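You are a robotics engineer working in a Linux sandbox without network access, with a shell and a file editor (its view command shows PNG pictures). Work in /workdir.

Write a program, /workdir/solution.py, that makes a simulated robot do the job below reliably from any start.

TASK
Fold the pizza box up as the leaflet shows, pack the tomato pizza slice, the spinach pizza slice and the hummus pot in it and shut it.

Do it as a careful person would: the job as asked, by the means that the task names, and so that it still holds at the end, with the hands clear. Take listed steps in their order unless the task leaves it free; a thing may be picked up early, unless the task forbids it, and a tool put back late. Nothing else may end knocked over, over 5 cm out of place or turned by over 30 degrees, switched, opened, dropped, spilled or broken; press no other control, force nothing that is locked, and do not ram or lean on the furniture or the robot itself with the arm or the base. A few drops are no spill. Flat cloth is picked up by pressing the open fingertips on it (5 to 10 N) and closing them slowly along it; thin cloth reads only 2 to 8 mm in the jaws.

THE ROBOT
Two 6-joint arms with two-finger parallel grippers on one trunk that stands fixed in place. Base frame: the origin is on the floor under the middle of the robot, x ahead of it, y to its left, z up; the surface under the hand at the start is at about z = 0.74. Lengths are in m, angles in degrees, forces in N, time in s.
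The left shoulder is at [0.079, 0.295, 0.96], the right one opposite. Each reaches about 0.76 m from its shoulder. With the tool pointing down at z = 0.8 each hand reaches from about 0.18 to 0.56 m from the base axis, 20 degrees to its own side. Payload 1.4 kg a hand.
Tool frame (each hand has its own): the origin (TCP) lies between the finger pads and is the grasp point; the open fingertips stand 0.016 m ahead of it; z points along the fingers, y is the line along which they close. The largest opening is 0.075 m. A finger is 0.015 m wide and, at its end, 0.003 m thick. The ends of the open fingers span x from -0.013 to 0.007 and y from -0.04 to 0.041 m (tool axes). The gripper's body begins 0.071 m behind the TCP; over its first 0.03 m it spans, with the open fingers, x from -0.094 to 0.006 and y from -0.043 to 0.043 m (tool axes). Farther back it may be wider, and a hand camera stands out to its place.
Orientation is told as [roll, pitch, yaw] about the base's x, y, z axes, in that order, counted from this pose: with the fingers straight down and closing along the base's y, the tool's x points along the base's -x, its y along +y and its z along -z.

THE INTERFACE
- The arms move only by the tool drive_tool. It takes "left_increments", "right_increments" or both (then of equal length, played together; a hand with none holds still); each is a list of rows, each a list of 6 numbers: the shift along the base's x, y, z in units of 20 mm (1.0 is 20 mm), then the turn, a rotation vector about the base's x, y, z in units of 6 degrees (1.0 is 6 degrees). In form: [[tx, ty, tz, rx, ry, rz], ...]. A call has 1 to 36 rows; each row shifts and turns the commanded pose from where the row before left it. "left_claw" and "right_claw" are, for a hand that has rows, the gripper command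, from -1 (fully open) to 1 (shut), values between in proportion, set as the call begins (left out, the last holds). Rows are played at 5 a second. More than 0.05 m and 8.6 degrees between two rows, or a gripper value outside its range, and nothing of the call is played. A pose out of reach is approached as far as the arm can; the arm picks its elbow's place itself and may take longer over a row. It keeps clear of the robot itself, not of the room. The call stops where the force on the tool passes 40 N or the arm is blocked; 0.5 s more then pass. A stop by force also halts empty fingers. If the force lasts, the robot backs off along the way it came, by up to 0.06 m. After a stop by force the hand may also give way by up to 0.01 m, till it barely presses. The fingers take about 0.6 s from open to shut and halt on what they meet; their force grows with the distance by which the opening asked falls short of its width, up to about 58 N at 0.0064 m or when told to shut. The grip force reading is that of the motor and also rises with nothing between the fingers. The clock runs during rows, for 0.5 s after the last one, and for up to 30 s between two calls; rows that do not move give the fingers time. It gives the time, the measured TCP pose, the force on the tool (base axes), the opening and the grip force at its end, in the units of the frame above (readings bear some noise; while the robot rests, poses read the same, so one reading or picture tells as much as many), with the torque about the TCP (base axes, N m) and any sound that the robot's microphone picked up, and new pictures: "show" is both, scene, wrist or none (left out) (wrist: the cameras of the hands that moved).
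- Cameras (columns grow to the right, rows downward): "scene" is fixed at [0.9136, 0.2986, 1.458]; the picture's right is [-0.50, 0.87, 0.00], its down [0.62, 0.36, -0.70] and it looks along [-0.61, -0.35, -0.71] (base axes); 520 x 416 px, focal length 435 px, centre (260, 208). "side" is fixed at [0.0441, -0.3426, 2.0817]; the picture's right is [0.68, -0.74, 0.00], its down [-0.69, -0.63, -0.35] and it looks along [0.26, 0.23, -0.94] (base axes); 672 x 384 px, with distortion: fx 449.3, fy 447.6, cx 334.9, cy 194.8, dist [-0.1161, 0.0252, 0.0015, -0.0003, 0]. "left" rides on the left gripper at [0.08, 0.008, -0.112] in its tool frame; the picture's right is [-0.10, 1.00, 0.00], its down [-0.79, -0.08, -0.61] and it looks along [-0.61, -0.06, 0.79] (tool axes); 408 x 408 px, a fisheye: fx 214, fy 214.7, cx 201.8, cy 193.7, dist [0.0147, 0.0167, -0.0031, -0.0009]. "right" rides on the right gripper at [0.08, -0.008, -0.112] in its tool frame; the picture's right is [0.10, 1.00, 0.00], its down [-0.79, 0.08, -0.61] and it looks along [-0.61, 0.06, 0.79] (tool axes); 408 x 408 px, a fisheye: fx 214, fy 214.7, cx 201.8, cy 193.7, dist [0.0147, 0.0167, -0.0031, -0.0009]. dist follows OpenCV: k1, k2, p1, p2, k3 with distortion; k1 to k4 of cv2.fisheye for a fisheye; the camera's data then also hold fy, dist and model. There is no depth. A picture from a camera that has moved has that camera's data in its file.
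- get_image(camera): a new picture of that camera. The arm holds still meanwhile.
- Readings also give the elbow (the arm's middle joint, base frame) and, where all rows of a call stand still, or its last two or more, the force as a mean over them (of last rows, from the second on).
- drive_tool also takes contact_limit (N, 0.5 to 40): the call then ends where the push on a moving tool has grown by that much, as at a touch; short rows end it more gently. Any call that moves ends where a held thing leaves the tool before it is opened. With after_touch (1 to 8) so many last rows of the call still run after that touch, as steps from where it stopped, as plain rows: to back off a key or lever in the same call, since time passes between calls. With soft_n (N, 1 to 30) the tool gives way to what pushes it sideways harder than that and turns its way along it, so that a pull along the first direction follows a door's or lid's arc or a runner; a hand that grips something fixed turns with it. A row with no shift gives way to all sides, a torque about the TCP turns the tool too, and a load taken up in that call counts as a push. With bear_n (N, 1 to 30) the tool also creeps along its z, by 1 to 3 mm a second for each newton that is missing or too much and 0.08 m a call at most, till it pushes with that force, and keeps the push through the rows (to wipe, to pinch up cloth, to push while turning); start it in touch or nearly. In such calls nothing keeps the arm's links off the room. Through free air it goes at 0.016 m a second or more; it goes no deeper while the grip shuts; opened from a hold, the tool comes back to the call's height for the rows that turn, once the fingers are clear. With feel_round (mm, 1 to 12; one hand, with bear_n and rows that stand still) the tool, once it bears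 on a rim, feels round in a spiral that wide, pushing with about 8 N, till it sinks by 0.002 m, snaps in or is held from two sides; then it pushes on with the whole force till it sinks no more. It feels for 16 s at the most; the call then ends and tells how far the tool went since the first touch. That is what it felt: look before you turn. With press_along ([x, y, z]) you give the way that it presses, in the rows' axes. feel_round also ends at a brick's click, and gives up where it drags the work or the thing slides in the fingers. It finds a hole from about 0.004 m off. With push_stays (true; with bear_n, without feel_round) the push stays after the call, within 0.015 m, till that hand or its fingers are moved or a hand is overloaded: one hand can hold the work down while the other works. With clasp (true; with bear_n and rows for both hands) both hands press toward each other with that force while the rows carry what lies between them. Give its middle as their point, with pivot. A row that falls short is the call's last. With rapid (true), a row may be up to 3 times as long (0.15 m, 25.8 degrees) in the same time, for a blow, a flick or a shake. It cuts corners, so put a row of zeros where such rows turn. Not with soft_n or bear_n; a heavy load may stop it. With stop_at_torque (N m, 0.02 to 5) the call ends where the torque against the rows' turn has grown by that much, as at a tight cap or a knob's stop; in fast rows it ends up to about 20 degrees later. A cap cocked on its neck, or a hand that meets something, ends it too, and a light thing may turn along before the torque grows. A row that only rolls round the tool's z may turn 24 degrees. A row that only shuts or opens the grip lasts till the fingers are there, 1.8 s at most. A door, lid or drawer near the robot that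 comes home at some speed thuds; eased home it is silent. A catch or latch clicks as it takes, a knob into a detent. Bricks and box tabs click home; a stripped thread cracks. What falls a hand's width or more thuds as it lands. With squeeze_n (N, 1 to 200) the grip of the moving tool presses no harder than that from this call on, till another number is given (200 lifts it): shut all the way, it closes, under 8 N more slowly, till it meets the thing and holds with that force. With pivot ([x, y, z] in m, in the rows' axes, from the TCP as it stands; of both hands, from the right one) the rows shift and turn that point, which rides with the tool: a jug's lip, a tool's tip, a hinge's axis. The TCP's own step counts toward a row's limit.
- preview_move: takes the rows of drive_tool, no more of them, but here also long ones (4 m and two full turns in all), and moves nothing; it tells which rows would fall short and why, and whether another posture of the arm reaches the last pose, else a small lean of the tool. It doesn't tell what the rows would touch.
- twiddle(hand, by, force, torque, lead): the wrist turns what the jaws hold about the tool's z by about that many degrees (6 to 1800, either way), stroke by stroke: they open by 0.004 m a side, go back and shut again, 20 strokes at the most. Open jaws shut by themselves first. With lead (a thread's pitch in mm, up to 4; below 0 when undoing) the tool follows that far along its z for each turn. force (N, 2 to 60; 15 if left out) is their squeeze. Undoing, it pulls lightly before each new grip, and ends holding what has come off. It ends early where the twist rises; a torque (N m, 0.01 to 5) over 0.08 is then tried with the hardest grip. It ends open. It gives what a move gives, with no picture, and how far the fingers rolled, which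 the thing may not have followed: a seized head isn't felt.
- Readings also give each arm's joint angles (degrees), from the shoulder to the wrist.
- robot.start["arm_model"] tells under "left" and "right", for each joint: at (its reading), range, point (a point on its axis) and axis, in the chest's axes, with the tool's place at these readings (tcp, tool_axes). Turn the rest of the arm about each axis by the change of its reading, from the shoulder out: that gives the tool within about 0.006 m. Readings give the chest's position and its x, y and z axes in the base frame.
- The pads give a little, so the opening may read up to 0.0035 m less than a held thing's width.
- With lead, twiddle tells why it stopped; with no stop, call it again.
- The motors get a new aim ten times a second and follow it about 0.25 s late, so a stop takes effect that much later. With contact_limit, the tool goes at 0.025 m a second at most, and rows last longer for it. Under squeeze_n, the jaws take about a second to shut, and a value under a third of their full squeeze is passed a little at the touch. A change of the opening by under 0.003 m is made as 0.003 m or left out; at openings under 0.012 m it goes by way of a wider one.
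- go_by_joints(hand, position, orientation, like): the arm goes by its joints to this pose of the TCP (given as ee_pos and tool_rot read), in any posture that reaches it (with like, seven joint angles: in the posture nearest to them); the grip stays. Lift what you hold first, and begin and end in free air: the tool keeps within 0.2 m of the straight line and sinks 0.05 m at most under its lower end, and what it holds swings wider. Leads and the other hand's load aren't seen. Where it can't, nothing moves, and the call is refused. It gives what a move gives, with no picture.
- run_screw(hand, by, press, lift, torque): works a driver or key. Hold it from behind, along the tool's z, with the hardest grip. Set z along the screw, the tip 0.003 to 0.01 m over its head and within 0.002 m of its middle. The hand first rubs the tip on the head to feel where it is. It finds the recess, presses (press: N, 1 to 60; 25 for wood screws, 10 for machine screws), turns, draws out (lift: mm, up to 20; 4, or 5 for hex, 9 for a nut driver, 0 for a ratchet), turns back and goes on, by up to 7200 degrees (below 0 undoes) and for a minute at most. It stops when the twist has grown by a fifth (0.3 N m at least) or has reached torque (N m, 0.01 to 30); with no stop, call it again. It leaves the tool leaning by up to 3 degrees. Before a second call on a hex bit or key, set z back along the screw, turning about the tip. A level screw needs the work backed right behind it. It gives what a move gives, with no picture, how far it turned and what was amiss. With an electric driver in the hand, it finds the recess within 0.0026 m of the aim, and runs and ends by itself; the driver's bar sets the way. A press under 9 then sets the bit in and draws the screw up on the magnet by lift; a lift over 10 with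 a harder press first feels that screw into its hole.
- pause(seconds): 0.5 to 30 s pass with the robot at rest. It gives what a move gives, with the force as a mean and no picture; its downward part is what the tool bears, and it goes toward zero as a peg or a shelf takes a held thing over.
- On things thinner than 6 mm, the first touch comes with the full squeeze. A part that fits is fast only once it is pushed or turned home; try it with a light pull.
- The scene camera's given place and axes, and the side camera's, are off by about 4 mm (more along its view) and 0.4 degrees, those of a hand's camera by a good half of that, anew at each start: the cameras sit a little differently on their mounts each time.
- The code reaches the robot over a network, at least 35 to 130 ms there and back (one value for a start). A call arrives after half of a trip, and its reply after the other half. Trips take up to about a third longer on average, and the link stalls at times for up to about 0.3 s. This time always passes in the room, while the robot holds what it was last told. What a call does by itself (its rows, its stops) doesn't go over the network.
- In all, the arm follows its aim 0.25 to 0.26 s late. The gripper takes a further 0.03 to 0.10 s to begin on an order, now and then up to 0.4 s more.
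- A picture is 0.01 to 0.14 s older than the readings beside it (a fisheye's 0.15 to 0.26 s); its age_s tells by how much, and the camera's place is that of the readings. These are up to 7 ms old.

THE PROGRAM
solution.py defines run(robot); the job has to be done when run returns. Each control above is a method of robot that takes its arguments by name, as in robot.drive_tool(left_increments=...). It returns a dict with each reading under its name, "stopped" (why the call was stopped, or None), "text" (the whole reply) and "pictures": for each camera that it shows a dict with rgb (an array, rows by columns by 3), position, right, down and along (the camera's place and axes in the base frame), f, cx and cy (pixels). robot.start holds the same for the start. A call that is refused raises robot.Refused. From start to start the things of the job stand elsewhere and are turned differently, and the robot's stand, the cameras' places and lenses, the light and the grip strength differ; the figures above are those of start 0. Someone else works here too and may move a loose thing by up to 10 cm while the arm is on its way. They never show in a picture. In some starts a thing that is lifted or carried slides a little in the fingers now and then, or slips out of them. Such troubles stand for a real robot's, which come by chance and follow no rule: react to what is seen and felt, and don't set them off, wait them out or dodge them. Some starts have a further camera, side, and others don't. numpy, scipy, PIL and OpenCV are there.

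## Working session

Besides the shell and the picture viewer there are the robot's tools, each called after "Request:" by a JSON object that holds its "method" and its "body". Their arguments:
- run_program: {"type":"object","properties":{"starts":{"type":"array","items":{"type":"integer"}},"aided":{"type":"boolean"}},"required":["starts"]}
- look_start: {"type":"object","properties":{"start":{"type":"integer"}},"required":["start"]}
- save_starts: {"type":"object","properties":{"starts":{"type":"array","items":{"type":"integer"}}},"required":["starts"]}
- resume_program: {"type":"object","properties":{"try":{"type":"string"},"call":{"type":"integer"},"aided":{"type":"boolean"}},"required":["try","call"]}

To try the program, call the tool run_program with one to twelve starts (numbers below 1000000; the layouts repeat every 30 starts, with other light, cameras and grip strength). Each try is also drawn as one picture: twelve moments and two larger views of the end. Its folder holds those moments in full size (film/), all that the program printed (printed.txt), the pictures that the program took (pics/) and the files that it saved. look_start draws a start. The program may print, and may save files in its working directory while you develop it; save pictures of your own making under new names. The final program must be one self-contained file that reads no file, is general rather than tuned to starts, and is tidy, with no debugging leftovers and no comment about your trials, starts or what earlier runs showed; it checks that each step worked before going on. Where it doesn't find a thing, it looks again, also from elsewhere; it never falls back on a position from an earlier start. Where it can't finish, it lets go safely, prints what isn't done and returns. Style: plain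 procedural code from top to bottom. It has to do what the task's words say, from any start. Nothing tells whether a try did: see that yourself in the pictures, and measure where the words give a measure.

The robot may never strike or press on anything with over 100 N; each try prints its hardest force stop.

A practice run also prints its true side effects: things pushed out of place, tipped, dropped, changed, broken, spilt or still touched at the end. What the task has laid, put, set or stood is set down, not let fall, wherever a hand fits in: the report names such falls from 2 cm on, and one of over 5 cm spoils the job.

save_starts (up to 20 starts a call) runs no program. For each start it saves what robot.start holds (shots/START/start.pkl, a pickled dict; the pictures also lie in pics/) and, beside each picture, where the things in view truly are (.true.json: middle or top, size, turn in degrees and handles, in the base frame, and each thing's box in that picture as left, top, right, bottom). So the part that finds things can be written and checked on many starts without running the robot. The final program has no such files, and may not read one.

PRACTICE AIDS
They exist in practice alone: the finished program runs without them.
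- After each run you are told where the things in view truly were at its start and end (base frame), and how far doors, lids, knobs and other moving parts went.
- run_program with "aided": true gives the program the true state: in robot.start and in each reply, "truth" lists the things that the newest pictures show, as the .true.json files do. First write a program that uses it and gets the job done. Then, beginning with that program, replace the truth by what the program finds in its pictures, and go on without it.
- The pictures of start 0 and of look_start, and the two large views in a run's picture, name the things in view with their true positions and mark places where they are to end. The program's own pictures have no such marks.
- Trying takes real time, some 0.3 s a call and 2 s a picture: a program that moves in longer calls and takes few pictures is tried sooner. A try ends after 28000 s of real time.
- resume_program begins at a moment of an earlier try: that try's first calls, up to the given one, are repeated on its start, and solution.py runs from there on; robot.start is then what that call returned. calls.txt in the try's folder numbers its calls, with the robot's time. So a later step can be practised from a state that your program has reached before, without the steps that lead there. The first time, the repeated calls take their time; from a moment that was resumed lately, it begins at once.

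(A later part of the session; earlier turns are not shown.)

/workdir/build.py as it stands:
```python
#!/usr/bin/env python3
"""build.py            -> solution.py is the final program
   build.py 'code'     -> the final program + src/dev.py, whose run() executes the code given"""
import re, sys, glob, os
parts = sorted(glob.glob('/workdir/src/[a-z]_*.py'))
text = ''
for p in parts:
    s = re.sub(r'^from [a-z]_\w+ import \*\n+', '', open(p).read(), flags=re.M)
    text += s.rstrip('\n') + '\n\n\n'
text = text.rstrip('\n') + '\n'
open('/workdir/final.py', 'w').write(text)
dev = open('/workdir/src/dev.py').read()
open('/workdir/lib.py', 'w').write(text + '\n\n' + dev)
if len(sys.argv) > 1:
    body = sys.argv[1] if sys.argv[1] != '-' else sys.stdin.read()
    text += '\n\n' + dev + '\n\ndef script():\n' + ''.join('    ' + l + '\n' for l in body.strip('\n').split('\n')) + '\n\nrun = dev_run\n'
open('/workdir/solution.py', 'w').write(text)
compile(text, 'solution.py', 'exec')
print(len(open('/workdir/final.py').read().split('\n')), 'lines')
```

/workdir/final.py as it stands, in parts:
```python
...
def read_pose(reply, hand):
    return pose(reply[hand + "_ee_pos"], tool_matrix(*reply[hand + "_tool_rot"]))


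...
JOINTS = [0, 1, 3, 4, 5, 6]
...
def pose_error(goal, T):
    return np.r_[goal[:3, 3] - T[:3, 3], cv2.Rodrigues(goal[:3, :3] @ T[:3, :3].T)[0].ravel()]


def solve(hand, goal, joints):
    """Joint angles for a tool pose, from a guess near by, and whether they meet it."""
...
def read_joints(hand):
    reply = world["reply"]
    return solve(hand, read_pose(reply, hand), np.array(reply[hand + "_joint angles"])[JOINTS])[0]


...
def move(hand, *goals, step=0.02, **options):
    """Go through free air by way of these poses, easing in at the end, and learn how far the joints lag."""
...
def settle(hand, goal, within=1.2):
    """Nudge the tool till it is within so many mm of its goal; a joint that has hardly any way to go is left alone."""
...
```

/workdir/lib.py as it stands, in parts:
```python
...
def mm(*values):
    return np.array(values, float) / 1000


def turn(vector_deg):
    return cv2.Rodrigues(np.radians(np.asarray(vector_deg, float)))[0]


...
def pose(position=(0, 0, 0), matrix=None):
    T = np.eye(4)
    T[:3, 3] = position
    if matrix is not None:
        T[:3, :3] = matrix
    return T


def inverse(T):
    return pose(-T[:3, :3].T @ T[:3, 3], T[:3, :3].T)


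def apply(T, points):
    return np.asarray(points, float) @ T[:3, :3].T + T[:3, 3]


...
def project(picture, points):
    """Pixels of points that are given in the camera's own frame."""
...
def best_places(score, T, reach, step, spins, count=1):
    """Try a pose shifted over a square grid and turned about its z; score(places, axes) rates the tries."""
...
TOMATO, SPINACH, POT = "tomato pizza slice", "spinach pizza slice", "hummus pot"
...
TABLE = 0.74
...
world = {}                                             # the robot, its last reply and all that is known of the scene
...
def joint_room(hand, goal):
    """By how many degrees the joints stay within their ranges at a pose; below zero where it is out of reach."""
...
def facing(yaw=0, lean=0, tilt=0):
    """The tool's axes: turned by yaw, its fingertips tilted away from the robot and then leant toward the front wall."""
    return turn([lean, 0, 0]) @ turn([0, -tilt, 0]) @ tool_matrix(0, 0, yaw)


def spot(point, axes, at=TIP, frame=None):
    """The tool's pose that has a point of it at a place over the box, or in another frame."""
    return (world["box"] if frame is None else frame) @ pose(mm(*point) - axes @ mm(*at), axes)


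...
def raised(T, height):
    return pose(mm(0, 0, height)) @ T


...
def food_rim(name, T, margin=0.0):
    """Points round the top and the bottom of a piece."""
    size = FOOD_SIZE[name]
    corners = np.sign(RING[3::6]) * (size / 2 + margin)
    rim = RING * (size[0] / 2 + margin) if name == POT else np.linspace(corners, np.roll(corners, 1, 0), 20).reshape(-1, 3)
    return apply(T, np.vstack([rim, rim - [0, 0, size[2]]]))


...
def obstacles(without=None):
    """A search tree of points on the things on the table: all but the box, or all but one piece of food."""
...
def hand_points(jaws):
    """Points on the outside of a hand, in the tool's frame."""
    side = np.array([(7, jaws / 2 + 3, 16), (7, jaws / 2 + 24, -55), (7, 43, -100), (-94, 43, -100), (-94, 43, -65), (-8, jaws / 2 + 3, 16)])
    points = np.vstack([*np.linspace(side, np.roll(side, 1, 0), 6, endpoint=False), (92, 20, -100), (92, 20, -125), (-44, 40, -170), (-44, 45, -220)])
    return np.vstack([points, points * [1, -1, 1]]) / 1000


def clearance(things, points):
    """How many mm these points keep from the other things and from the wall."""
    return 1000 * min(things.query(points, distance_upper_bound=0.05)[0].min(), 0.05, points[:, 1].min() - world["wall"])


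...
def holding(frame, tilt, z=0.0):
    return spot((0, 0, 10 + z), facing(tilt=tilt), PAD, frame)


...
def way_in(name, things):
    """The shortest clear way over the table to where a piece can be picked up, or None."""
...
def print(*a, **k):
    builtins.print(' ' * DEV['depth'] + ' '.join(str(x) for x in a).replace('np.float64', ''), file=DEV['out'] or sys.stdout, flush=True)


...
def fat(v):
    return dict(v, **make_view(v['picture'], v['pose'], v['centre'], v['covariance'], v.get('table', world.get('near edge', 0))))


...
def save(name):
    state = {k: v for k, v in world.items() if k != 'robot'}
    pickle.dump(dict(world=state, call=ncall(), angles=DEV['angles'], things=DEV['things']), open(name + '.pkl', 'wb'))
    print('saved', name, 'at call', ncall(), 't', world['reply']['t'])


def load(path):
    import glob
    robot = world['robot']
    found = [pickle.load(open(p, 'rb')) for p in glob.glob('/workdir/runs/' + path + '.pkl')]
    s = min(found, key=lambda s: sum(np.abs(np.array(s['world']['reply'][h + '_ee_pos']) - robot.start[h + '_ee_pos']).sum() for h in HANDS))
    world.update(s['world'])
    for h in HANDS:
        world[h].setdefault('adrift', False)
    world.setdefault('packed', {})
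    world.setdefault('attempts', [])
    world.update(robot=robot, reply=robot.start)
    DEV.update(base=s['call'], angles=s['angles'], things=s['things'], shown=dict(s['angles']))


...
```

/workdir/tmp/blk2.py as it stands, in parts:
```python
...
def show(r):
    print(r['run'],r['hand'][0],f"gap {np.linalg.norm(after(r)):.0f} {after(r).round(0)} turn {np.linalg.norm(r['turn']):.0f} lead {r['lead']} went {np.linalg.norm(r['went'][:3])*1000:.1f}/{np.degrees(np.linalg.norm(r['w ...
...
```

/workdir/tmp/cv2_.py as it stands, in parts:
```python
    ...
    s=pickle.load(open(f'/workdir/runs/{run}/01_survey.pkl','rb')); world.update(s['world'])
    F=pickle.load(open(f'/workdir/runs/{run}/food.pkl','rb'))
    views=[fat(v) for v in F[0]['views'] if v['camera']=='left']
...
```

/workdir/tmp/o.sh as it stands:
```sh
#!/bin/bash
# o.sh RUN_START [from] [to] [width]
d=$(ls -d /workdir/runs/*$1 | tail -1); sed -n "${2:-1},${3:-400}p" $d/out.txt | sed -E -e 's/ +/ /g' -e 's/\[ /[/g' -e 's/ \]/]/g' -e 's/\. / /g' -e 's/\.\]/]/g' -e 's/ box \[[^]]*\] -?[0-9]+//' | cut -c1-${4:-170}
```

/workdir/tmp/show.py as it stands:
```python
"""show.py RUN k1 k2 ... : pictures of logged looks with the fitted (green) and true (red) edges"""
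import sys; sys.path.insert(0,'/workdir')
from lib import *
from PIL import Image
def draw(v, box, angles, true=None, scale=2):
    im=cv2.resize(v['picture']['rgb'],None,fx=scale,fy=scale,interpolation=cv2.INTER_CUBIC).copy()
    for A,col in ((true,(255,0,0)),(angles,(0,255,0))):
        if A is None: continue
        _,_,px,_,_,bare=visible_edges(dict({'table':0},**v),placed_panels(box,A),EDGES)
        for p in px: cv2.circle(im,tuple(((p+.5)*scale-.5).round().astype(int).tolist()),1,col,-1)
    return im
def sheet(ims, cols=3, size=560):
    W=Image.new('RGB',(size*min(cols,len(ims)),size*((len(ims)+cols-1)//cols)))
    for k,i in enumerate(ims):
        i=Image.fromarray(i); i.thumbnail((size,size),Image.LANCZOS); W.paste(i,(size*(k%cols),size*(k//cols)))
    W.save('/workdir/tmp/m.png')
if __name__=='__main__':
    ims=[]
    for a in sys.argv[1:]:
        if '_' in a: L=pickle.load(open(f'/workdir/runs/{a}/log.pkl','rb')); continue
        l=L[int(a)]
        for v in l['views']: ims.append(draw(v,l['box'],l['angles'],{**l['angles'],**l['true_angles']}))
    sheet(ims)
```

```bash
cd /workdir && cat > tmp/fshow.py <<'EOF'
"""fshow.py RUN k... : logged food finds with the fitted (green) outline"""
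import sys; sys.path.insert(0,'/workdir'); sys.path.insert(0,'/workdir/tmp')
from lib import *
import show
ims=[]
for a in sys.argv[1:]:
    if '_' in a: L=pickle.load(open(f'/workdir/runs/{a}/food.pkl','rb')); continue
    l=L[int(a)]; v=l['views'][0]
    im=cv2.resize(v['picture']['rgb'],None,fx=2,fy=2,interpolation=cv2.INTER_CUBIC).copy()
    for p in project(v['picture'],apply(inverse(v['pose']),food_rim(l['name'],l['T'])[:24 if l['name']==POT else 80])): cv2.circle(im,tuple(((p+.5)*2-.5).round().astype(int).tolist()),1,(0,255,0),-1)
    cv2.putText(im,f"{a} {l['score']:.2f}",(10,40),0,1.2,(255,255,255),2)
    print(a,l['name'][:3],round(l['score'],2),(l['T'][:2,3]*1000).round(0), l['true'] and l['true']['centre'], 'cam',(v['pose'][:3,3]*1000).round(0))
    ims.append(im)
show.sheet(ims,3 if len(ims)!=8 else 4,460 if len(ims)<7 else 380)
EOF
python3 - <<'EOF'
import pickle
L=pickle.load(open('/workdir/runs/100_start18/food.pkl','rb'))
print([(k,l['name'][0]) for k,l in enumerate(L)][:52])
EOF
python3 tmp/fshow.py 100_start18 9 10 11 12 35 36
```

```text
[(0, 't'), (1, 's'), (2, 'h'), (3, 't'), (4, 't'), (5, 't'), (6, 't'), (7, 't'), (8, 'h'), (9, 'h'), (10, 'h'), (11, 'h'), (12, 'h'), (13, 'h'), (14, 'h'), (15, 'h'), (16, 'h'), (17, 'h'), (18, 'h'), (19, 'h'), (20, 't'), (21, 't'), (22, 't'), (23, 't'), (24, 't'), (25, 'h'), (26, 'h'), (27, 'h'), (28, 'h'), (29, 'h'), (30, 'h'), (31, 't'), (32, 'h'), (33, 't'), (34, 'h'), (35, 's'), (36, 's'), (37, 's'), (38, 's'), (39, 's'), (40, 's'), (41, 's'), (42, 's'), (43, 's'), (44, 's'), (45, 's'), (46, 's'), (47, 's'), (48, 's'), (49, 's'), (50, 's'), (51, 's')]
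9 hum 0.95 [634. 134.] [0.64, 0.117, 0.75] cam [517. 171. 842.]
10 hum 0.85 [644. 132.] [0.64, 0.117, 0.75] cam [513. 175. 811.]
11 hum 0.88 [628. 136.] [0.64, 0.117, 0.75] cam [524. 172. 811.]
12 hum 1.0 [638. 134.] [0.64, 0.117, 0.75] cam [508. 176. 871.]
35 spi 0.97 [742. 167.] [0.751, 0.155, 0.748] cam [679. 258. 902.]
36 spi 0.99 [729. 172.] [0.741, 0.157, 0.748] cam [615. 256. 905.]
```

View /workdir/tmp/m.png

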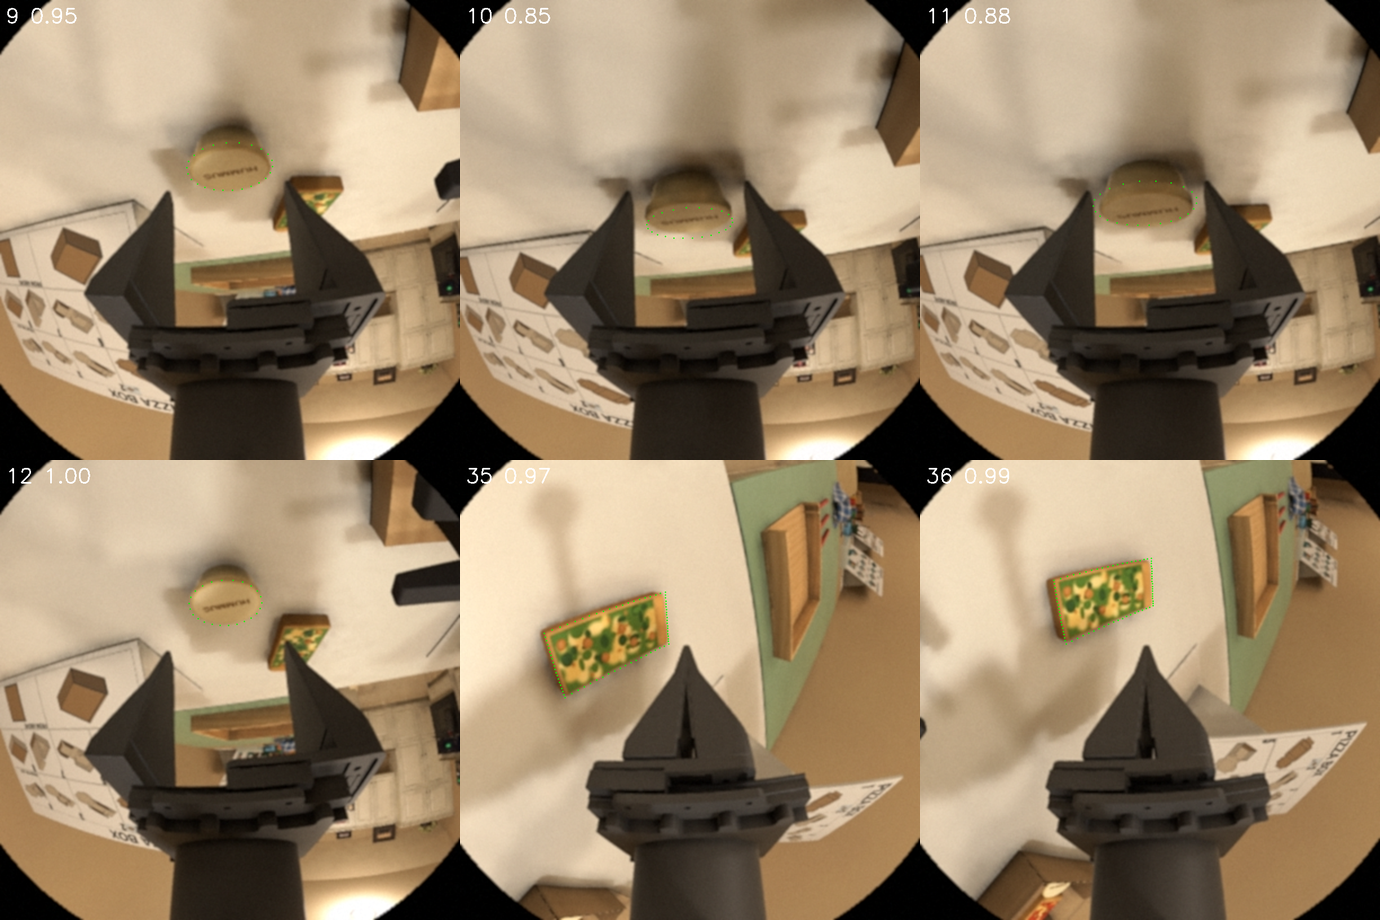

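```bash
cd /workdir && grep -n -A2 "put hummus pot 27" runs/100_start18/out.txt | cut -c1-120; ls runs/100_start18/ runs/100_start18/film | head -50; python3 - <<'EOF'
import sys; sys.path.insert(0,'/workdir'); sys.path.insert(0,'/workdir/tmp')
from lib import *
import show
D=pickle.load(open('/workdir/runs/100_start18/drive.pkl','rb'))
for d in D:
    if 780<=d['call']<=800: print(d['call'],d['line'][-2:],'went',(d['went'][:3]*1000).round(1),'gap',d['gap'].round(0),'lead',d['lead'].round(1),'F',d['force'])
EOF
```

```text
239:  > put hummus pot 27
240-   look#67 left 0.75 corr [ 2.  0. -1.] box [0.376, -0.053] 3 err [8. 8.] 1.8  
241-   in hand [-19.1   0.8] 0.54 was -1.7 to [53. -4.]
runs/100_start18/:
01_survey.pkl
02_raise_near_side.pkl
03_raise_far_side.pkl
04_fold_ears.pkl
05_fold_front.pkl
06_raise_lid_parts.pkl
07_stand_back.pkl
08_pack_next.pkl
09_pack_next.pkl
10_pack_next.pkl
11_pack_next.pkl
12_pack_next.pkl
13_pack_next.pkl
calls.txt
drive.pkl
film
film.png
food.pkl
log.pkl
out.txt
pics
printed.txt
solution.py

runs/100_start18/film:
00_0s.png
01_83s.png
02_130s.png
03_254s.png
04_424s.png
05_622s.png
06_770s.png
07_1045s.png
08_1432s.png
09_1829s.png
10_1962s.png
11_2098s.png
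780 ['pick:1853', 'move:816'] went [-20.6   7.    7.2] gap [-15.   7.  25.] lead [-0.3 -9.6 14.  -5.9 -0.3 -0.3] F [12.0, -4.0, -2.7]
781 ['pick:1854', 'settle:846'] went [-0.1 -0.5  0.6] gap [ 5. -1. 18.] lead [ 0.  -2.6  1.7 -1.6 -0.  -0.9] F [12.7, -3.4, -1.5]
782 ['pick:1854', 'settle:846'] went [-0.1  1.  -0.9] gap [2. 4. 3.] lead [-0.4 -0.4  0.2 -0.2  0.   0.8] F [3.5, -1.3, -0.7]
783 ['pick:1854', 'settle:846'] went [ 2.6 -1.8  5.4] gap [ 3. -1.  9.] lead [ 0.1 -0.6 -0.8  0.7  0.  -0.7] F [-6.9, 1.7, -0.7]
784 ['pick:1854', 'settle:846'] went [-2.7  1.5 -5.5] gap [-2.  1. -3.] lead [ 0.1 -0.5  1.7 -1.3  0.  -1.1] F [6.0, -2.0, -1.2]
785 ['pick:1855', 'stay:805'] went [ 0.1 -0.2  0.1] gap [ 1. -1.  3.] lead [ 0.  -0.5  0.4 -0.3 -0.1 -0.1] F [1.2, 0.0, -0.1]
786 ['pick:1856', 'move:816'] went [ 0.4  0.4 49.2] gap [ 5. -2. 75.] lead [ 0.1 -6.5 -4.1  8.3 -0.  -0.1] F [1.1, 0.6, -4.5]
787 ['approach:889', 'move:816'] went [ 0.4  0.  -2.3] gap [ -2.   1. -13.] lead [ -0.2   7.4 -12.9  10.8  -0.    1.3] F [1.2, -0.6, 1.5]
789 ['pick:1838', 'move:816'] went [ 13.9  -5.4 -26.5] gap [ 12.  -4. -32.] lead [  0.1   9.4 -11.7   2.7   0.    0.7] F [6.5, -1.9, 0.1]
790 ['pick:1839', 'settle:846'] went [-2.5  0.   0. ] gap [ 6. -2. 21.] lead [ 0.1 -3.6  3.4 -2.5  0.   0. ] F [6.8, -2.2, -1.9]
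791 ['pick:1839', 'settle:846'] went [11.  -0.9 18.4] gap [ 9.  3. 13.] lead [-0.5 -0.6 -1.1 -0.3  0.  -0. ] F [-8.3, 1.7, -0.1]
792 ['pick:1839', 'settle:846'] went [ -8.6   1.5 -20.6] gap [-11.   3. -30.] lead [ 0.   1.3  3.2 -1.3  0.1 -0. ] F [-12.3, 3.9, 0.9]
793 ['pick:1839', 'settle:846'] went [ 5.6 -1.9 18.8] gap [ 7. -2. 31.] lead [ 0.1 -2.4 -1.3  1.2  0.  -0. ] F [11.2, -3.9, -0.5]
795 ['pick:1838', 'move:816'] went [  4.3  -3.3 -13.7] gap [  1.  -3. -25.] lead [ 0.2  4.  -2.8 -0.5  0.1  0.6] F [-11.3, 2.4, 1.9]
796 ['pick:1839', 'settle:846'] went [ -9.9   2.8 -10.7] gap [-17.   5. -23.] lead [0.1 1.5 0.9 2.4 0.1 0. ] F [-8.4, 2.6, 2.0]
797 ['pick:1839', 'settle:846'] went [ 7.4 -1.2 14.6] gap [ 9. -2. 23.] lead [ 0.  -3.8  3.4 -2.7  0.  -1.2] F [-4.2, 1.8, -1.3]
798 ['pick:1839', 'settle:846'] went [ -4.7   1.4 -12.3] gap [-12.   3. -27.] lead [ 0.1  1.5  1.9 -0.   0.   0. ] F [-6.4, 2.2, 1.8]
799 ['pick:1839', 'settle:846'] went [-3.   2.4 -3. ] gap [ 5. -2. 19.] lead [ 0.1 -2.8  1.9 -1.1  0.1  0.6] F [10.5, -3.1, -2.5]
800 ['touch_down:1772', 'move:816'] went [  0.1  -0.7 -18.8] gap [ -1.  -2. -35.] lead [ 0.1  1.3  5.7 -7.   0.1  1.1] F [-11.4, 4.3, 4.6]
```

```bash
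cd /workdir && sed -n 789,795p runs/100_start18/calls.txt | cut -c1-420; python3 - <<'EOF'
import sys; sys.path.insert(0,'/workdir'); sys.path.insert(0,'/workdir/tmp')
from lib import *
for n in ('08','09'):
    w=pickle.load(open(f'/workdir/runs/100_start18/{n}_pack_next.pkl','rb'))['world']
    print(w['left']['lag'].round(2), w['left']['offset'])
world.update(w)
for x,t in ((.634,31),(.634,27),(.6,27),(.58,27)):
    fr=pose([x,.134,TABLE],turn([0,0,-15]))
    print(x,t,[round(joint_room('left',holding(fr,t,z))+24) for z in (0,30,60)])
EOF
```

```text
789 1387.5 s drive_tool
790 1388.7 s drive_tool
791 1390.1 s drive_tool
792 1391.2 s drive_tool
793 1392.4 s drive_tool
794 1392.5 s get_image
795 1394.3 s drive_tool
[[ 0.4  1.1  0.8  0.4  0.7  0.4]
 [-0.3 -1.8 -0.5 -0.6 -0.7 -0.5]] [-0.2  1.2 -1.3  2.2  4.1 -0.3]
[[ 0.4  1.2  1.3  0.4  0.7  0.5]
 [-0.4 -2.7 -0.2 -1.3 -0.8 -0.5]] [-0.7  0.2 -0.1  3.2  1.7  1.5]
0.634 31 [52, 50, 47]
0.634 27 [37, 34, 28]
0.6 27 [61, 60, 57]
0.58 27 [71, 69, 67]
```

```bash
cd /workdir && ./build.py - <<'EOF'
world['box']=np.eye(4)
def g(x,z=60): return holding(pose([x,.134,TABLE+.06],turn([0,0,-15])),27,z)
def rep(tag):
    q=read_joints('left'); c=solve('left',world['left']['command'],q)[0]
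    print(tag,'q',q.round(1),'real',np.array(world['reply']['left_joint angles'])[JOINTS],'lag',(c-q).round(2),'gap',(pose_error(world['left']['command'],read_pose(world['reply'],'left'))[:3]*1000).round(1))
def wait():
    for _ in range(2):
        world['reply']=world['robot'].pause(seconds=0.5); rep('   wait')
for x in (.56,.635,.62,.635,.628):
    move('left',g(x,30)); rep(f'move {x}'); wait()
    settle('left',g(x,30)); rep('settle'); wait()
print(world['left']['lag'].round(2))
EOF
```

```text
2184 lines
```

Request:
{"method": "run_program", "body": {"starts": [18]}}

```text
start 18: the program ran to its end; ended at 58 s after 45 calls; force stops 0; side effects: none; picture: runs/103_start18/film.png
truly, at the start (base frame, m): pizza box middle [0.464, -0.076, 0.741], turned 169.0 degrees; tomato pizza slice middle [0.352, 0.223, 0.748], turned 156.0 degrees; pizza box inside top [0.463, -0.078, 0.743], turned 169.0 degrees; spinach pizza slice middle [0.751, 0.155, 0.748], turned -111.0 degrees; hummus pot middle [0.64, 0.117, 0.75], turned -96.0 degrees; pan support middle [0.459, 0.244, 0.781], turned 90.0 degrees; pan support middle [0.503, 0.244, 0.781], turned 90.0 degrees; small enamel disc middle [0.348, 0.34, 0.747], turned -90.0 degrees; pizza box right front ear middle [0.371, 0.052, 0.741], turned to -0.0 degrees (shut 90.0, open 0.0); pan support middle [0.547, 0.244, 0.781], turned 90.0 degrees; drying block middle [0.525, 0.258, 0.752], turned -90.0 degrees; small flame crown middle [0.348, 0.412, 0.75], turned -90.0 degrees; enamel ring middle [0.458, 0.377, 0.747], turned -90.0 degrees; pizza box inner wall middle [0.496, 0.082, 0.741], turned to 0.0 degrees (shut 90.0, open 0.0); pizza box right side middle [0.35, -0.053, 0.741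], turned to 0.0 degrees (shut 90.0, open 0.0); pizza box right back ear middle [0.329, -0.157, 0.741], turned to 0.0 degrees (shut 90.0, open 0.0)
truly, at the end (base frame, m): pizza box middle [0.464, -0.076, 0.741], turned 169.0 degrees; tomato pizza slice middle [0.352, 0.223, 0.748], turned 156.0 degrees; pizza box inside top [0.463, -0.078, 0.743], turned 169.0 degrees; spinach pizza slice middle [0.751, 0.155, 0.748], turned -111.0 degrees; hummus pot middle [0.64, 0.117, 0.75], turned -96.0 degrees; pan support middle [0.591, 0.244, 0.781], turned 90.0 degrees; pan support middle [0.547, 0.244, 0.781], turned 90.0 degrees; pizza box left front ear middle [0.599, 0.006, 0.741], turned to -0.0 degrees (shut 90.0, open 0.0); pizza box inner wall middle [0.496, 0.082, 0.741], turned to 0.0 degrees (shut 90.0, open 0.0); pan support middle [0.503, 0.244, 0.781], turned 90.0 degrees; drying block middle [0.525, 0.258, 0.752], turned -90.0 degrees; pizza box wall top middle [0.49, 0.056, 0.741], turned to -0.0 degrees (shut 90.0, open 0.0); pizza box front wall middle [0.485, 0.028, 0.741], turned to -0.0 degrees (shut 90.0, open 0.0); pan support middle [0.459, 0.244, 0.781], turned 90.0 degrees; pizza box left side middle [0.578, -0.099, 0.741], turned to 0.0 degrees (shut 90.0, open 0.0); large flame crown middle [0.602, 0.377, 0.75], turned -90.0 degrees
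truly, parts that move: pizza box right front ear turns from 90 (shut) to 0 (open) degrees: -0 at the start, -0 to -0 on the way, -0 at the end; pizza box inner wall turns from 90 (shut) to 0 (open) degrees: 0 at the start, 0 to 0 on the way, 0 at the end; pizza box right side turns from 90 (shut) to 0 (open) degrees: 0 at the start, 0 to 0 on the way, 0 at the end; pizza box right back ear turns from 90 (shut) to 0 (open) degrees: 0 at the start, 0 to 0 on the way, 0 at the end; pizza box wall top turns from 90 (shut) to 0 (open) degrees: -0 at the start, -0 to -0 on the way, -0 at the end; pizza box front wall turns from 90 (shut) to 0 (open) degrees: -0 at the start, -0 to -0 on the way, -0 at the end; pizza box left front ear turns from 90 (shut) to 0 (open) degrees: -0 at the start, -0 to -0 on the way, -0 at the end; pizza box left side turns from 90 (shut) to 0 (open) degrees: 0 at the start, 0 to 0 on the way, 0 at the end
```

```bash
cd /workdir && tmp/o.sh 103_start18 1 60 170 | awk '/wait/{n++; if(n%2==0) next} {print}'
```

```text
move 0.56 q [18.6 45.8 71.9 35.7 91.4 3] real [18.5 45.8 71.9 35.7 91.3 2.9] lag [0.2 1.1 -0.4 -1.4 -0.6 -0.3] gap [4.5 -4.7 -6.1]
 wait q [18.6 45.9 71.8 35.8 91.4 2.9] real [18.5 45.8 71.9 35.7 91.3 2.9] lag [0.2 1.1 -0.4 -1.5 -0.5 -0.3] gap [4.4 -4.6 -6.1]
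settle q [18.4 45.8 72.2 34.7 91.6 3.3] real [18.4 45.8 72.2 34.7 91.6 3.3] lag [0.1 -0.1 0.7 -0.1 0.1 0.8] gap [-3.7 -0.4 -3.5]
 wait q [18.5 45.8 72.2 34.7 91.7 3.4] real [18.4 45.8 72.3 34.7 91.6 3.4] lag [0.1 -0 0.7 -0 0 0.7] gap [-3.6 -0.4 -3.4]
move 0.635 q [16.1 70.7 27.7 54.2 90.2 0.9] real [16.1 70.8 27.6 54.3 90.1 0.9] lag [-0.3 1.1 -2.2 1.3 -0.4 -0.4] gap [1.2 2 0.3]
 wait q [16.1 70.7 27.6 54.2 90.2 1] real [16.1 70.8 27.6 54.3 90.1 0.9] lag [-0.3 1 -2.1 1.2 -0.5 -0.5] gap [1.1 1.9 0.3]
settle q [16.3 73.2 25.3 60.1 90.7 0.9] real [16.3 73.5 24.7 60.4 90.6 1] lag [-0 -1.6 0.2 -0.5 0 0] gap [4.7 -1.2 14.4]
 wait q [16.3 73.3 25.6 59.9 90.7 1] real [16.3 73.3 25.5 60 90.6 1] lag [-0 -1.7 -0.1 -0.3 0 -0.1] gap [5.2 -1.4 16.8]
move 0.62 q [16.6 65.5 37 51.5 90.6 1.3] real [16.6 65.6 36.7 51.7 90.6 1.2] lag [0.3 -1.9 0.6 -1.1 0.1 0.6] gap [4.4 -5 16]
 wait q [16.6 65.5 37 51.4 90.6 1.3] real [16.6 65.6 36.7 51.6 90.6 1.3] lag [0.3 -1.8 0.6 -1 0.1 0.6] gap [4.1 -4.8 15.8]
settle q [16.5 65.4 35.7 51.9 90.7 1.9] real [16.5 65.4 35.8 51.8 90.7 1.9] lag [0 -1.9 2 -1.6 0 0] gap [2.2 -0.9 9.2]
 wait q [16.5 65.4 35.7 51.9 90.7 1.9] real [16.5 65.4 35.8 51.8 90.7 1.9] lag [0 -1.9 2 -1.6 0 0] gap [2.2 -0.9 9.1]
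move 0.635 q [16.2 70.4 26.9 54.3 90.2 1] real [16.2 70.5 26.7 54.5 90.2 1] lag [-0.4 1.4 -1.4 1.2 -0.5 -0.4] gap [-1.5 3.5 -7.2]
 wait q [16.2 70.4 26.8 54.4 90.2 1] real [16.2 70.5 26.7 54.5 90.2 1] lag [-0.4 1.3 -1.3 1.1 -0.5 -0.4] gap [-1.6 3.4 -7.2]
settle q [16.3 72.1 21.3 60.2 90.7 1.1] real [16.3 71.8 21.8 59.9 90.8 1.1] lag [-0 -2.8 4.2 -2.1 0.1 -0] gap [-0.2 0.9 6.5]
 wait q [16.3 71.8 22.8 59.9 90.7 1.1] real [16.3 71.8 22.8 59.9 90.8 1.1] lag [0 -2.5 2.7 -1.8 0.2 -0] gap [2.8 -0.3 11.6]
move 0.628 q [16.5 70.7 24 57.8 90.2 1.2] real [16.5 70.6 24.2 57.6 90.2 1.2] lag [0.2 -1.9 3.1 -2.3 -0.4 0.5] gap [0.9 -4.3 4]
 wait q [16.5 70.6 24.2 57.6 90.2 1.2] real [16.5 70.6 24.2 57.6 90.2 1.2] lag [0.2 -1.7 2.8 -2.2 -0.4 0.5] gap [1 -4.3 4]
settle q [16.3 70.6 24.4 56.8 90.5 1.1] real [16.3 70.5 24.6 56.7 90.5 1.2] lag [0 -1.8 2.9 -1.4 0.1 0] gap [-0.9 0.2 3.1]
 wait q [16.3 70.6 24.4 56.8 90.5 1.1] real [16.3 70.5 24.6 56.7 90.5 1.2] lag [0 -1.8 2.9 -1.4 0.1 0] gap [-0.9 0.2 3.1]
[[0.3 1.1 0.5 0.6 0.8 0.5]
 [-0.3 -1.3 -0.8 -0.8 -0.8 -0.5]]
end: call 45 t 58.0 real 15 s cpu 1 s
```

```bash
cd /workdir && grep -h -A6 "> pick hummus" runs/100_start1[12457]/out.txt | grep -E "pick|off" | sed -E 's/ +/ /g; s/ l at.*//' | tr '\n' ';'; echo; grep -h -A4 "> put hummus" runs/100_start1[12457]/out.txt | grep -E "in hand" | tr '\n' ';'; cat tmp/omap.py; python3 - <<'EOF'
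from PIL import Image
a=[Image.open(f'/workdir/runs/100_start18/film/{n}.png') for n in ('09_1829s','10_1962s')]
print(a[0].size)
W=Image.new('RGB',(sum(i.width for i in a),a[0].height)); x=0
for i in a: W.paste(i,(x,0)); x+=i.width
W.thumbnail((1400,700)); W.save('/workdir/tmp/m.png')
EOF
```

```text
 > pick hummus pot 27; high 5.8 off [-7.9 2.3]; high -0.0 off [1.8 1.8]; > pick hummus pot 23; high 3.9 off [1. 1.]; > pick hummus pot 27; > pick hummus pot 31; > pick hummus pot 27; > pick hummus pot 31; > pick hummus pot 27; > pick hummus pot 31; > pick hummus pot 23; > pick hummus pot 23; > pick hummus pot 23; > pick hummus pot 23; high 6.9 off [-0.8 0.1]; > pick hummus pot 23; high -1.9 off [5.3 1.1]; high 0.3 off [1. 1.6]; > pick hummus pot 27; high 4.3 off [-8.7 -3. ]; high -1.0 off [-2.1 -1.7];
   in hand [-1.3  2. ] 0.78 was 1.8 to [57. -4.];   in hand [0.7 0. ] 0.81 was 1.0 to [56.  2.];   in hand [-8.6 -0.5] 0.69 was -0.8 to [55.  0.];   in hand [-12.7   0.2] 0.99 was 1.0 to [55. -5.];   in hand [-2.5  4.7] 0.56 was -2.1 to [57. -3.];import sys; sys.path.insert(0,'/workdir')
from lib import *
import glob
p=glob.glob('/workdir/runs/'+sys.argv[1]+'.pkl')[0]
s=pickle.load(open(p,'rb')); world.update(s['world'])
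for n,t in s['things'].items():
    if 'pizza box' not in n: print(n, t.get('centre'), t.get('size'), t.get('yaw'))
pts=obstacles().data
H=np.zeros((65,44),int)
for x,y,z in pts:
    i,j=int(round((x-0.15)/0.01)),int(round((y-0.06)/0.01))
    if 0<=i<65 and 0<=j<44: H[i,j]=max(H[i,j],int((z-0.74)*100+0.5))
for i in range(55,15,-1):
    print(f'{0.15+i*0.01:.2f}', ''.join('.' if h<=0 else str(min(h,9)) for h in H[i,::-1]))
(640, 400)
```

View /workdir/tmp/m.png

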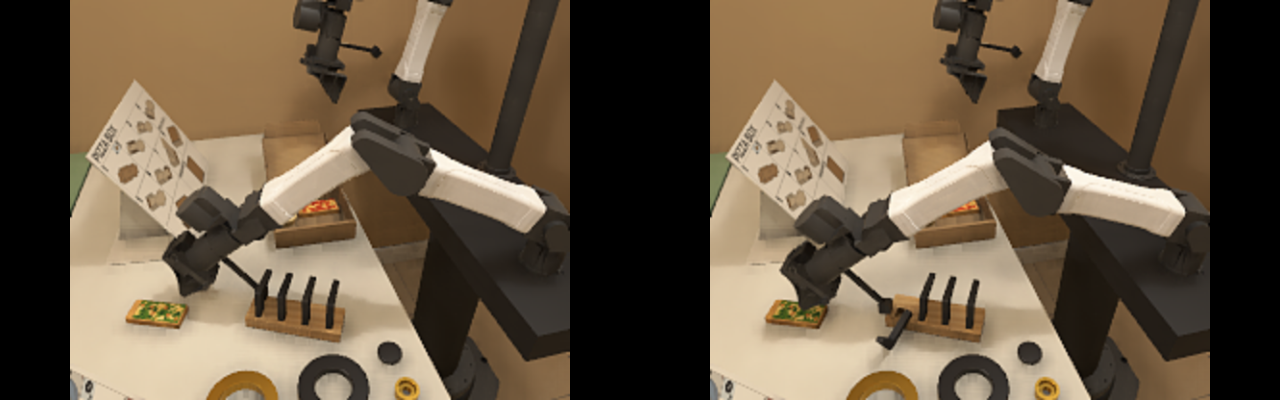

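```bash
cd /workdir && python3 tmp/omap.py '100_start18/11_pack_next' | grep -v -E "^0.(3|4[0-5])" | head -48; cat > tmp/t1.py <<'EOF'
import sys; sys.path.insert(0,'/workdir'); sys.path.insert(0,'/workdir/tmp')
from lib import *
world.update(pickle.load(open('/workdir/runs/100_start18/11_pack_next.pkl','rb'))['world'])
name=SPINACH; things=obstacles(name); T=world['food'][name]; print(T[:3,3]*1000, way_in(name,things)*1000)
way=way_in(name,things); hand='left'; out=[]
bearing = np.degrees(np.arctan2(*(T[:2, 3] - world[hand]["points"][0, :2])[::-1]))
for along,tilt,spin,az in product((0,18,-18,36,-36),range(18,51,8),(0,90,-90,45,-45),(0,20,-20)):
    axes = turn([0, 0, bearing+az]) @ facing(tilt=tilt) @ turn([0, 0, spin])
    P=spot(along * T[:3, 1] + (0, 0, 0), axes, (7 * (axes[2, 0] < -0.1), 0, 16), pose(T[:3, 3]))
    jr=min(joint_room(hand,raised(P,h)) for h in (0,60))
    if jr>0:
        c=[clearance(things,apply(pose(way*f)@P,hand_points(0))) for f in (0,.3,.6,1)]
        out.append((round(min(c)),along,tilt,spin,az,round(jr),np.round(c), (apply(P,mm(80,0,-112))*1000).round()))
for o in sorted(out,key=lambda o:-o[0])[:14]: print(o)
print([o[:6] for o in sorted(out,key=lambda o:-o[0]) if o[4]==0 and o[3] in (0,90,-90)][:8])
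EOF
python3 tmp/t1.py
```

```text
tomato pizza slice [0.373, -0.095, 0.751] [0.048, 0.104, 0.016] -91.0
spinach pizza slice [0.751, 0.155, 0.748] [0.048, 0.104, 0.016] -111.0
hummus pot [0.456, -0.07, 0.753] [0.052, 0.052, 0.021] -77.0
pan support [0.459, 0.244, 0.781] [0.068, 0.012, 0.074] 90.0
small enamel disc [0.348, 0.34, 0.747] [0.042, 0.042, 0.015] -90.0
drying block [0.525, 0.258, 0.752] [0.06, 0.176, 0.024] -90.0
small flame crown [0.348, 0.412, 0.75] [0.038, 0.038, 0.02] -90.0
enamel ring [0.458, 0.377, 0.747] [0.114, 0.114, 0.015] -90.0
leaflet [0.749, -0.214, 0.873] [0.42, 0.193, 0.265] -95.0
large flame crown [0.602, 0.377, 0.75] [0.112, 0.112, 0.021] -90.0
0.70 ...............................222..........
0.69 ............................................
0.68 ............................................
0.67 ............................................
0.66 .....11112..................................
0.65 .....911222.................................
0.64 ....1992292.................................
0.63 ....1192229.................................
0.62 ....1222244.................................
0.61 ....1222444.................................
0.60 .....22444.4552.....1665....................
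0.59 ..........41552....466666...................
0.58 ..........68522....556662...................
0.57 ..........66662....5686211..................
0.56 ..........66884....68686662.................
0.55 ..........48888....68886666.................
0.54 ...........8898....88888886.................
0.53 ..................898899885.................
0.52 ..................9999999955................
0.51 ..................999989966.................
0.50 ..................999898886.................
0.49 ..................994898884.................
0.48 ...................455999955................
0.47 ..................996889966.................
0.46 ..................999898886.................
[753.6 161.5 756. ] [-89.7  -7.6   0. ]
(42, -36, 50, 0, 20, 15, array([50., 50., 46., 42.]), array([577., 152., 782.]))
(41, 0, 50, -45, 20, 1, array([50., 50., 50., 41.]), array([632.,  91., 799.]))
(37, 18, 50, 90, -20, 11, array([50., 47., 43., 37.]), array([728., 274., 838.]))
(28, 0, 42, 90, -20, 2, array([50., 50., 37., 28.]), array([722., 274., 851.]))
(28, -18, 50, -45, 20, 21, array([50., 50., 44., 28.]), array([615.,  97., 799.]))
(24, -36, 42, -45, 20, 9, array([50., 50., 45., 24.]), array([605., 105., 817.]))
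(22, 0, 50, 90, -20, 11, array([50., 40., 31., 22.]), array([711., 281., 838.]))
(19, -36, 34, 90, -20, 8, array([50., 37., 32., 19.]), array([700., 280., 862.]))
(19, -36, 50, -45, 20, 32, array([50., 40., 33., 19.]), array([598., 104., 799.]))
(16, -18, 50, -45, 0, 16, array([50., 39., 28., 16.]), array([598., 143., 799.]))
(15, -18, 42, 90, 0, 15, array([50., 44., 26., 15.]), array([669., 263., 851.]))
(14, 18, 50, 90, 0, 2, array([50., 50., 31., 14.]), array([690., 253., 838.]))
(13, -18, 42, 90, -20, 9, array([50., 38., 25., 13.]), array([705., 281., 851.]))
(12, -18, 50, 0, 0, 6, array([32., 20., 12., 16.]), array([595., 196., 782.]))
[(15, -18, 42, 90, 0, 15), (14, 18, 50, 90, 0, 2), (12, -18, 50, 0, 0, 6), (11, 0, 50, 90, 0, 21), (10, -36, 42, 90, 0, 28), (9, -36, 50, 0, 0, 23), (7, -18, 50, 90, 0, 27), (6, -36, 50, 90, 0, 27)]
```

```bash
cd /workdir && for s in 14; do n=$(grep -n "> fetch hummus" runs/100_start$s/out.txt | head -1 | cut -d: -f1); tmp/o.sh 100_start$s $n 500 150 | grep -v "look#" | sed '/> shut_lid/,$d' | head -70; done
```

```text
 > fetch hummus pot
 grip 15.2 [585.5 54.7] -30 27
 > pick hummus pot 27
 food#13 hummus 0.55 err [12 -2]
 gap [3.2 -4.4 -25.1] turn [-1.3 1.7 -1.2] lead [-0.4 6.7 -8 2.3 -2.4 -0.6] steps [3 7 5 5 5 3 2 1 0] ['touch_down:1772', 'move:816']
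 STOPPED stopped in row 3 (left hand): the force on the tool passed its limit at 40 N (the readings
 ! Halted stopped in row 3 (left hand): the force on the tool passed its limit at 40 N (the readings are from after the stop); the commanded pose is n
 ! Halted stopped in row 3 (left hand): the force on the tool passed its limit at 40 N (the readings are from after the stop); the commanded pose is n
 ! Halted stopped in row 3 (left hand): the force on the tool passed its limit at 40 N (the readings are from after the stop); the commanded pose is n
> clear_hands 
> pack_next 
 > fetch hummus pot
 grip 16.7 [601.5 49.2] -30 31
 > pick hummus pot 31
 food#15 hummus 0.53 MISSED err [4 -1]
 food#16 hummus 0.43 MISSED err [15 -3]
 food#17 hummus 1.84 err [-6 4]
 grip 14.2 [583.5 54.7] -45 27
 > pick hummus pot 27
 grip 15.4 [599.5 41] -30 31
 > pick hummus pot 31
 food#20 hummus 0.51 MISSED err [13 -2]
 food#21 hummus 0.46 MISSED err [15 -9]
 food#22 hummus 1.70 err [-6 4]
 grip 14.2 [583.5 54.7] -45 27
 > draw_in hummus pot
 above left along 0 way [-18.8 6.9 0] tip [600 46 775.3] true [0.589, 0.051, 0.75] l at [229.1 70.9 39.2] F [0 0 0] w 0.0/36 
 touch 14.1 after 1
 down tip [604.4 44.7 775.1] l at [233.3 69.1 39.1] F [0 0 -3] w 0.0/36 
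 dragged tip [583.4 52 775.9] true [0.575, 0.058, 0.75] l at [213.2 78.7 39.8] F [-1.3 0.7 -3] w 0.0/36 
 grip 14.9 [582.2 53.8] -45 27
 > pick hummus pot 27
 food#26 hummus 0.57 err [21 -14]
 touch 15.8 after 1
 grip 15.4 [595.2 43.6] -45 31
 > pick hummus pot 31
 food#28 hummus 0.47 MISSED err [20 -12]
 food#29 hummus 0.41 MISSED err [12 -24]
 food#30 hummus 1.69 err [-3 4]
 grip 15.2 [570.8 62.2] -30 23
 > pick hummus pot 23
 touch 15.6 after 1
 grip 14.2 [586.3 50.5] -30 27
 > draw_in hummus pot
 above left along 0 way [-18.7 7.2 0] tip [584 52.7 776.4] true [0.574, 0.058, 0.75] l at [213.9 79.3 40.3] F [0 0 0] w 0.0/36 
 touch 13.6 after 1
 down tip [589.7 50.8 774.6] l at [219.3 76.8 38.6] F [0 0 -3] w 0.0/36 
 dragged tip [568.2 58.2 775.1] true [0.558, 0.065, 0.75] l at [198.8 86.5 39] F [-1.3 0.7 -3] w 0.0/36 
 food#35 hummus 1.94 err [-5 4]
 t [-24.9 -35.4] -90
 s [-30.1 34.3] -88
saved 10_pack_next at call 697 t 1259.9
> pack_next 
 > fetch hummus pot
 grip 20.9 [552.8 68.8] -60 23
 > pick hummus pot 23
 touch 7.0 after 1
 grip 15.7 [558 62.5] -60 23
 > pick hummus pot 23
 touch 7.7 after 1
 grip 18.1 [556.5 67.2] -60 23
 > pick hummus pot 23
 touch 6.9 after 1
 high 6.9 off [-0.8 0.1] l at [187 97.5 1.7] F [0 0 -1.5] w 70.5/0 
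 shut l at [189.7 95.8 7.2] F [0 0 0] w 50.8/4 
 > put hummus pot 23
 in hand [-8.6 -0.5] 0.69 was -0.8 to [55 0]
 touch 10.2 after 1
 set 10.2 l at [71.2 -2.3 14.6] F [0 0 -1.5] w 50.8/4 
 t [-25.1 -34.8] -90
```

```bash
cd /workdir && cat > tmp/t2.py <<'EOF'
import sys; sys.path.insert(0,'/workdir'); sys.path.insert(0,'/workdir/tmp')
from lib import *
import re as _re
def depth(view,name,T):
    eye=view['pose'][:3,3]; distance=np.linalg.norm(eye-T[:3,3])
    rater = slice_scorer if name != POT else near_pot_scorer
    spins=[0] if name==POT else (-2,0,2)
    out=[]
    for gap in (0.002,0.0012):
        sc=rater(view,name,gap); r=[]
        zs=np.arange(-21,28,3)
        for dz in zs:
            P=pose((eye-T[:3,3])*dz/1000/(eye[2]-T[2,3]))@T
            r.append(best_places(sc,P,0.006,0.001,spins)[0][0])
        r=np.array(r); w=np.exp((r-r.max())/0.03); out.append(f"{(w@zs)/w.sum():5.1f} ({r.max():.2f})")
    return out
for run in sys.argv[1:]:
    L=pickle.load(open(f'/workdir/runs/{run}/food.pkl','rb'))
    print(run, _re.findall(r'> (pick|put|draw_in) (\w)|touch (-?[\d.]+)',open(f'/workdir/runs/{run}/out.txt').read()).__repr__().replace("'",'').replace(', ','').replace('(',' ').replace(')','')[:600])
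    for k,l in enumerate(L[:42]):
        if l['near'] is None or len(l['views'])>1: continue
        v=fat(l['views'][0]); eye=v['pose'][:3,3]
        if abs(eye[1]-l['box'][1,3])<0.05: continue
        print(k,l['name'][0],f"{l['score']:.2f} h {eye[2]*1000-740:.0f} d {np.linalg.norm(eye-l['T'][:3,3])*1000:.0f}",*depth(v,l['name'],l['T']))
EOF
python3 tmp/t2.py 100_start14 100_start11 100_start17
```

```text
100_start14 [ pickt 5.1 putt -1.3 picks 2.8 puts 4.9 pickh pickh pickh pickh draw_inh 14.1 pickh 15.8 pickh pickh 15.6 draw_inh 13.6 pickh 7.0 pickh 7.7 pickh 6.9 puth 10.2 5.4 6.7]
3 t 0.90 h 179 d 181   0.1 (0.83)  -0.1 (0.80)
4 t 0.90 h 152 d 158   0.7 (0.82)   1.6 (0.73)
5 t 0.88 h 126 d 132  -3.6 (0.82)  -2.9 (0.76)
7 s 0.97 h 171 d 177   2.2 (0.96)   4.0 (0.78)
8 s 0.96 h 143 d 156   2.6 (0.94)   4.7 (0.78)
9 s 0.96 h 116 d 135  -0.8 (0.93)   0.6 (0.77)
12 h 1.00 h 138 d 177   5.5 (0.84)   4.5 (0.50)
13 h 0.55 h 105 d 160   9.8 (0.68)   9.0 (0.42)
14 h 0.83 h 133 d 170  14.9 (0.83)  14.5 (0.58)
15 h 0.53 h 105 d 141   1.7 (0.28)  -1.8 (0.17)
16 h 0.43 h 105 d 149  12.8 (0.76)  11.9 (0.49)
18 h 0.98 h 139 d 185  13.4 (0.85)  11.6 (0.52)
19 h 0.88 h 135 d 166  14.8 (0.88)  13.8 (0.57)
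20 h 0.51 h 100 d 150  10.4 (0.40)   8.4 (0.32)
21 h 0.46 h 100 d 154  14.7 (0.75)  12.0 (0.43)
23 h 0.99 h 146 d 194  13.6 (0.85)  12.2 (0.58)
24 h 0.96 h 140 d 172  15.4 (0.92)  14.8 (0.68)
25 h 0.92 h 134 d 170  12.9 (0.87)  14.9 (0.63)
26 h 0.57 h 111 d 162  13.0 (0.87)  11.4 (0.44)
27 h 0.99 h 132 d 159  15.1 (0.85)  15.0 (0.67)
28 h 0.47 h 101 d 157  16.1 (0.64)  14.6 (0.40)
29 h 0.41 h 101 d 160  15.0 (0.63)  14.1 (0.32)
31 h 1.00 h 148 d 184  14.4 (0.93)  12.9 (0.62)
32 h 0.65 h 134 d 157  15.5 (0.88)  15.2 (0.69)
33 h 0.99 h 139 d 173  14.8 (0.93)  14.6 (0.69)
34 h 0.99 h 141 d 173  15.7 (0.94)  14.7 (0.70)
38 h 1.00 h 148 d 176   7.2 (0.89)   5.8 (0.65)
39 h 0.93 h 118 d 154   4.9 (0.88)   6.0 (0.70)
40 h 1.00 h 146 d 170   8.3 (0.89)   6.0 (0.70)
41 h 0.96 h 118 d 150   4.6 (0.90)   3.6 (0.66)
100_start11 [ pickt 18.6 pickt 19.1 pickt 19.1 draw_int -0.3 pickt 3.0 putt 1.4 picks 2.5 0.0 puts 6.1 5.3 5.8 pickh 5.8 -0.0 puth 1.7]
3 t 0.92 h 138 d 171   0.7 (0.83)   0.6 (0.74)
4 t 0.90 h 111 d 158   0.5 (0.82)   0.4 (0.70)
5 t 0.93 h 152 d 177   0.2 (0.86)   0.2 (0.77)
6 t 0.92 h 127 d 160  -0.1 (0.85)   0.1 (0.76)
7 t 0.93 h 152 d 179   0.3 (0.86)   0.3 (0.75)
8 t 0.92 h 127 d 160  -0.3 (0.85)   0.0 (0.75)
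9 t 0.92 h 190 d 199   0.5 (0.84)  -0.2 (0.77)
10 t 0.90 h 193 d 203   2.4 (0.84)   1.5 (0.76)
11 t 0.94 h 178 d 187  -0.2 (0.85)  -1.2 (0.76)
12 t 0.91 h 152 d 167   1.2 (0.85)   0.3 (0.78)
13 t 0.88 h 121 d 139  -2.8 (0.87)  -2.9 (0.79)
15 s 0.94 h 160 d 183   2.2 (0.87)   5.3 (0.71)
16 s 0.92 h 123 d 162   4.5 (0.80)   5.1 (0.64)
17 s 0.88 h 94 d 134  -0.6 (0.77)   0.2 (0.64)
18 s 0.87 h 94 d 142   0.0 (0.81)  -0.1 (0.66)
23 h 1.00 h 144 d 175   4.4 (0.86)   3.3 (0.51)
24 h 0.94 h 114 d 158   2.6 (0.84)   2.4 (0.54)
25 h 0.90 h 81 d 133  -3.2 (0.72)  -3.7 (0.38)
26 h 0.90 h 81 d 142  -3.3 (0.70)  -3.0 (0.46)
100_start17 [ pickt 5.5 putt 11.6 9.8 pickt 3.2 putt 4.1 picks -0.7 puts 1.4 pickh 4.3 -1.0 puth 7.9 4.3 4.3]
3 t 0.90 h 182 d 187   1.0 (0.84)   0.6 (0.77)
4 t 0.90 h 152 d 162  -0.7 (0.85)   0.1 (0.75)
5 t 0.79 h 116 d 129  -7.2 (0.80)  -4.8 (0.73)
7 t 0.90 h 182 d 186   0.7 (0.83)   0.5 (0.79)
8 t 0.91 h 151 d 161  -0.6 (0.85)  -0.2 (0.74)
9 t 0.88 h 116 d 129  -4.7 (0.83)  -4.6 (0.75)
11 s 0.98 h 180 d 181  -0.8 (0.95)   1.4 (0.72)
12 s 0.95 h 148 d 159  -0.5 (0.89)  -0.3 (0.70)
13 s 0.93 h 117 d 132  -2.8 (0.86)  -2.0 (0.73)
16 h 1.00 h 139 d 159   1.6 (0.93)   0.1 (0.70)
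17 h 0.95 h 112 d 147  -1.5 (0.79)  -1.2 (0.50)
18 h 0.80 h 79 d 125  -6.4 (0.60)  -6.1 (0.43)
19 h 0.77 h 80 d 131  -6.2 (0.55)  -6.4 (0.34)
```

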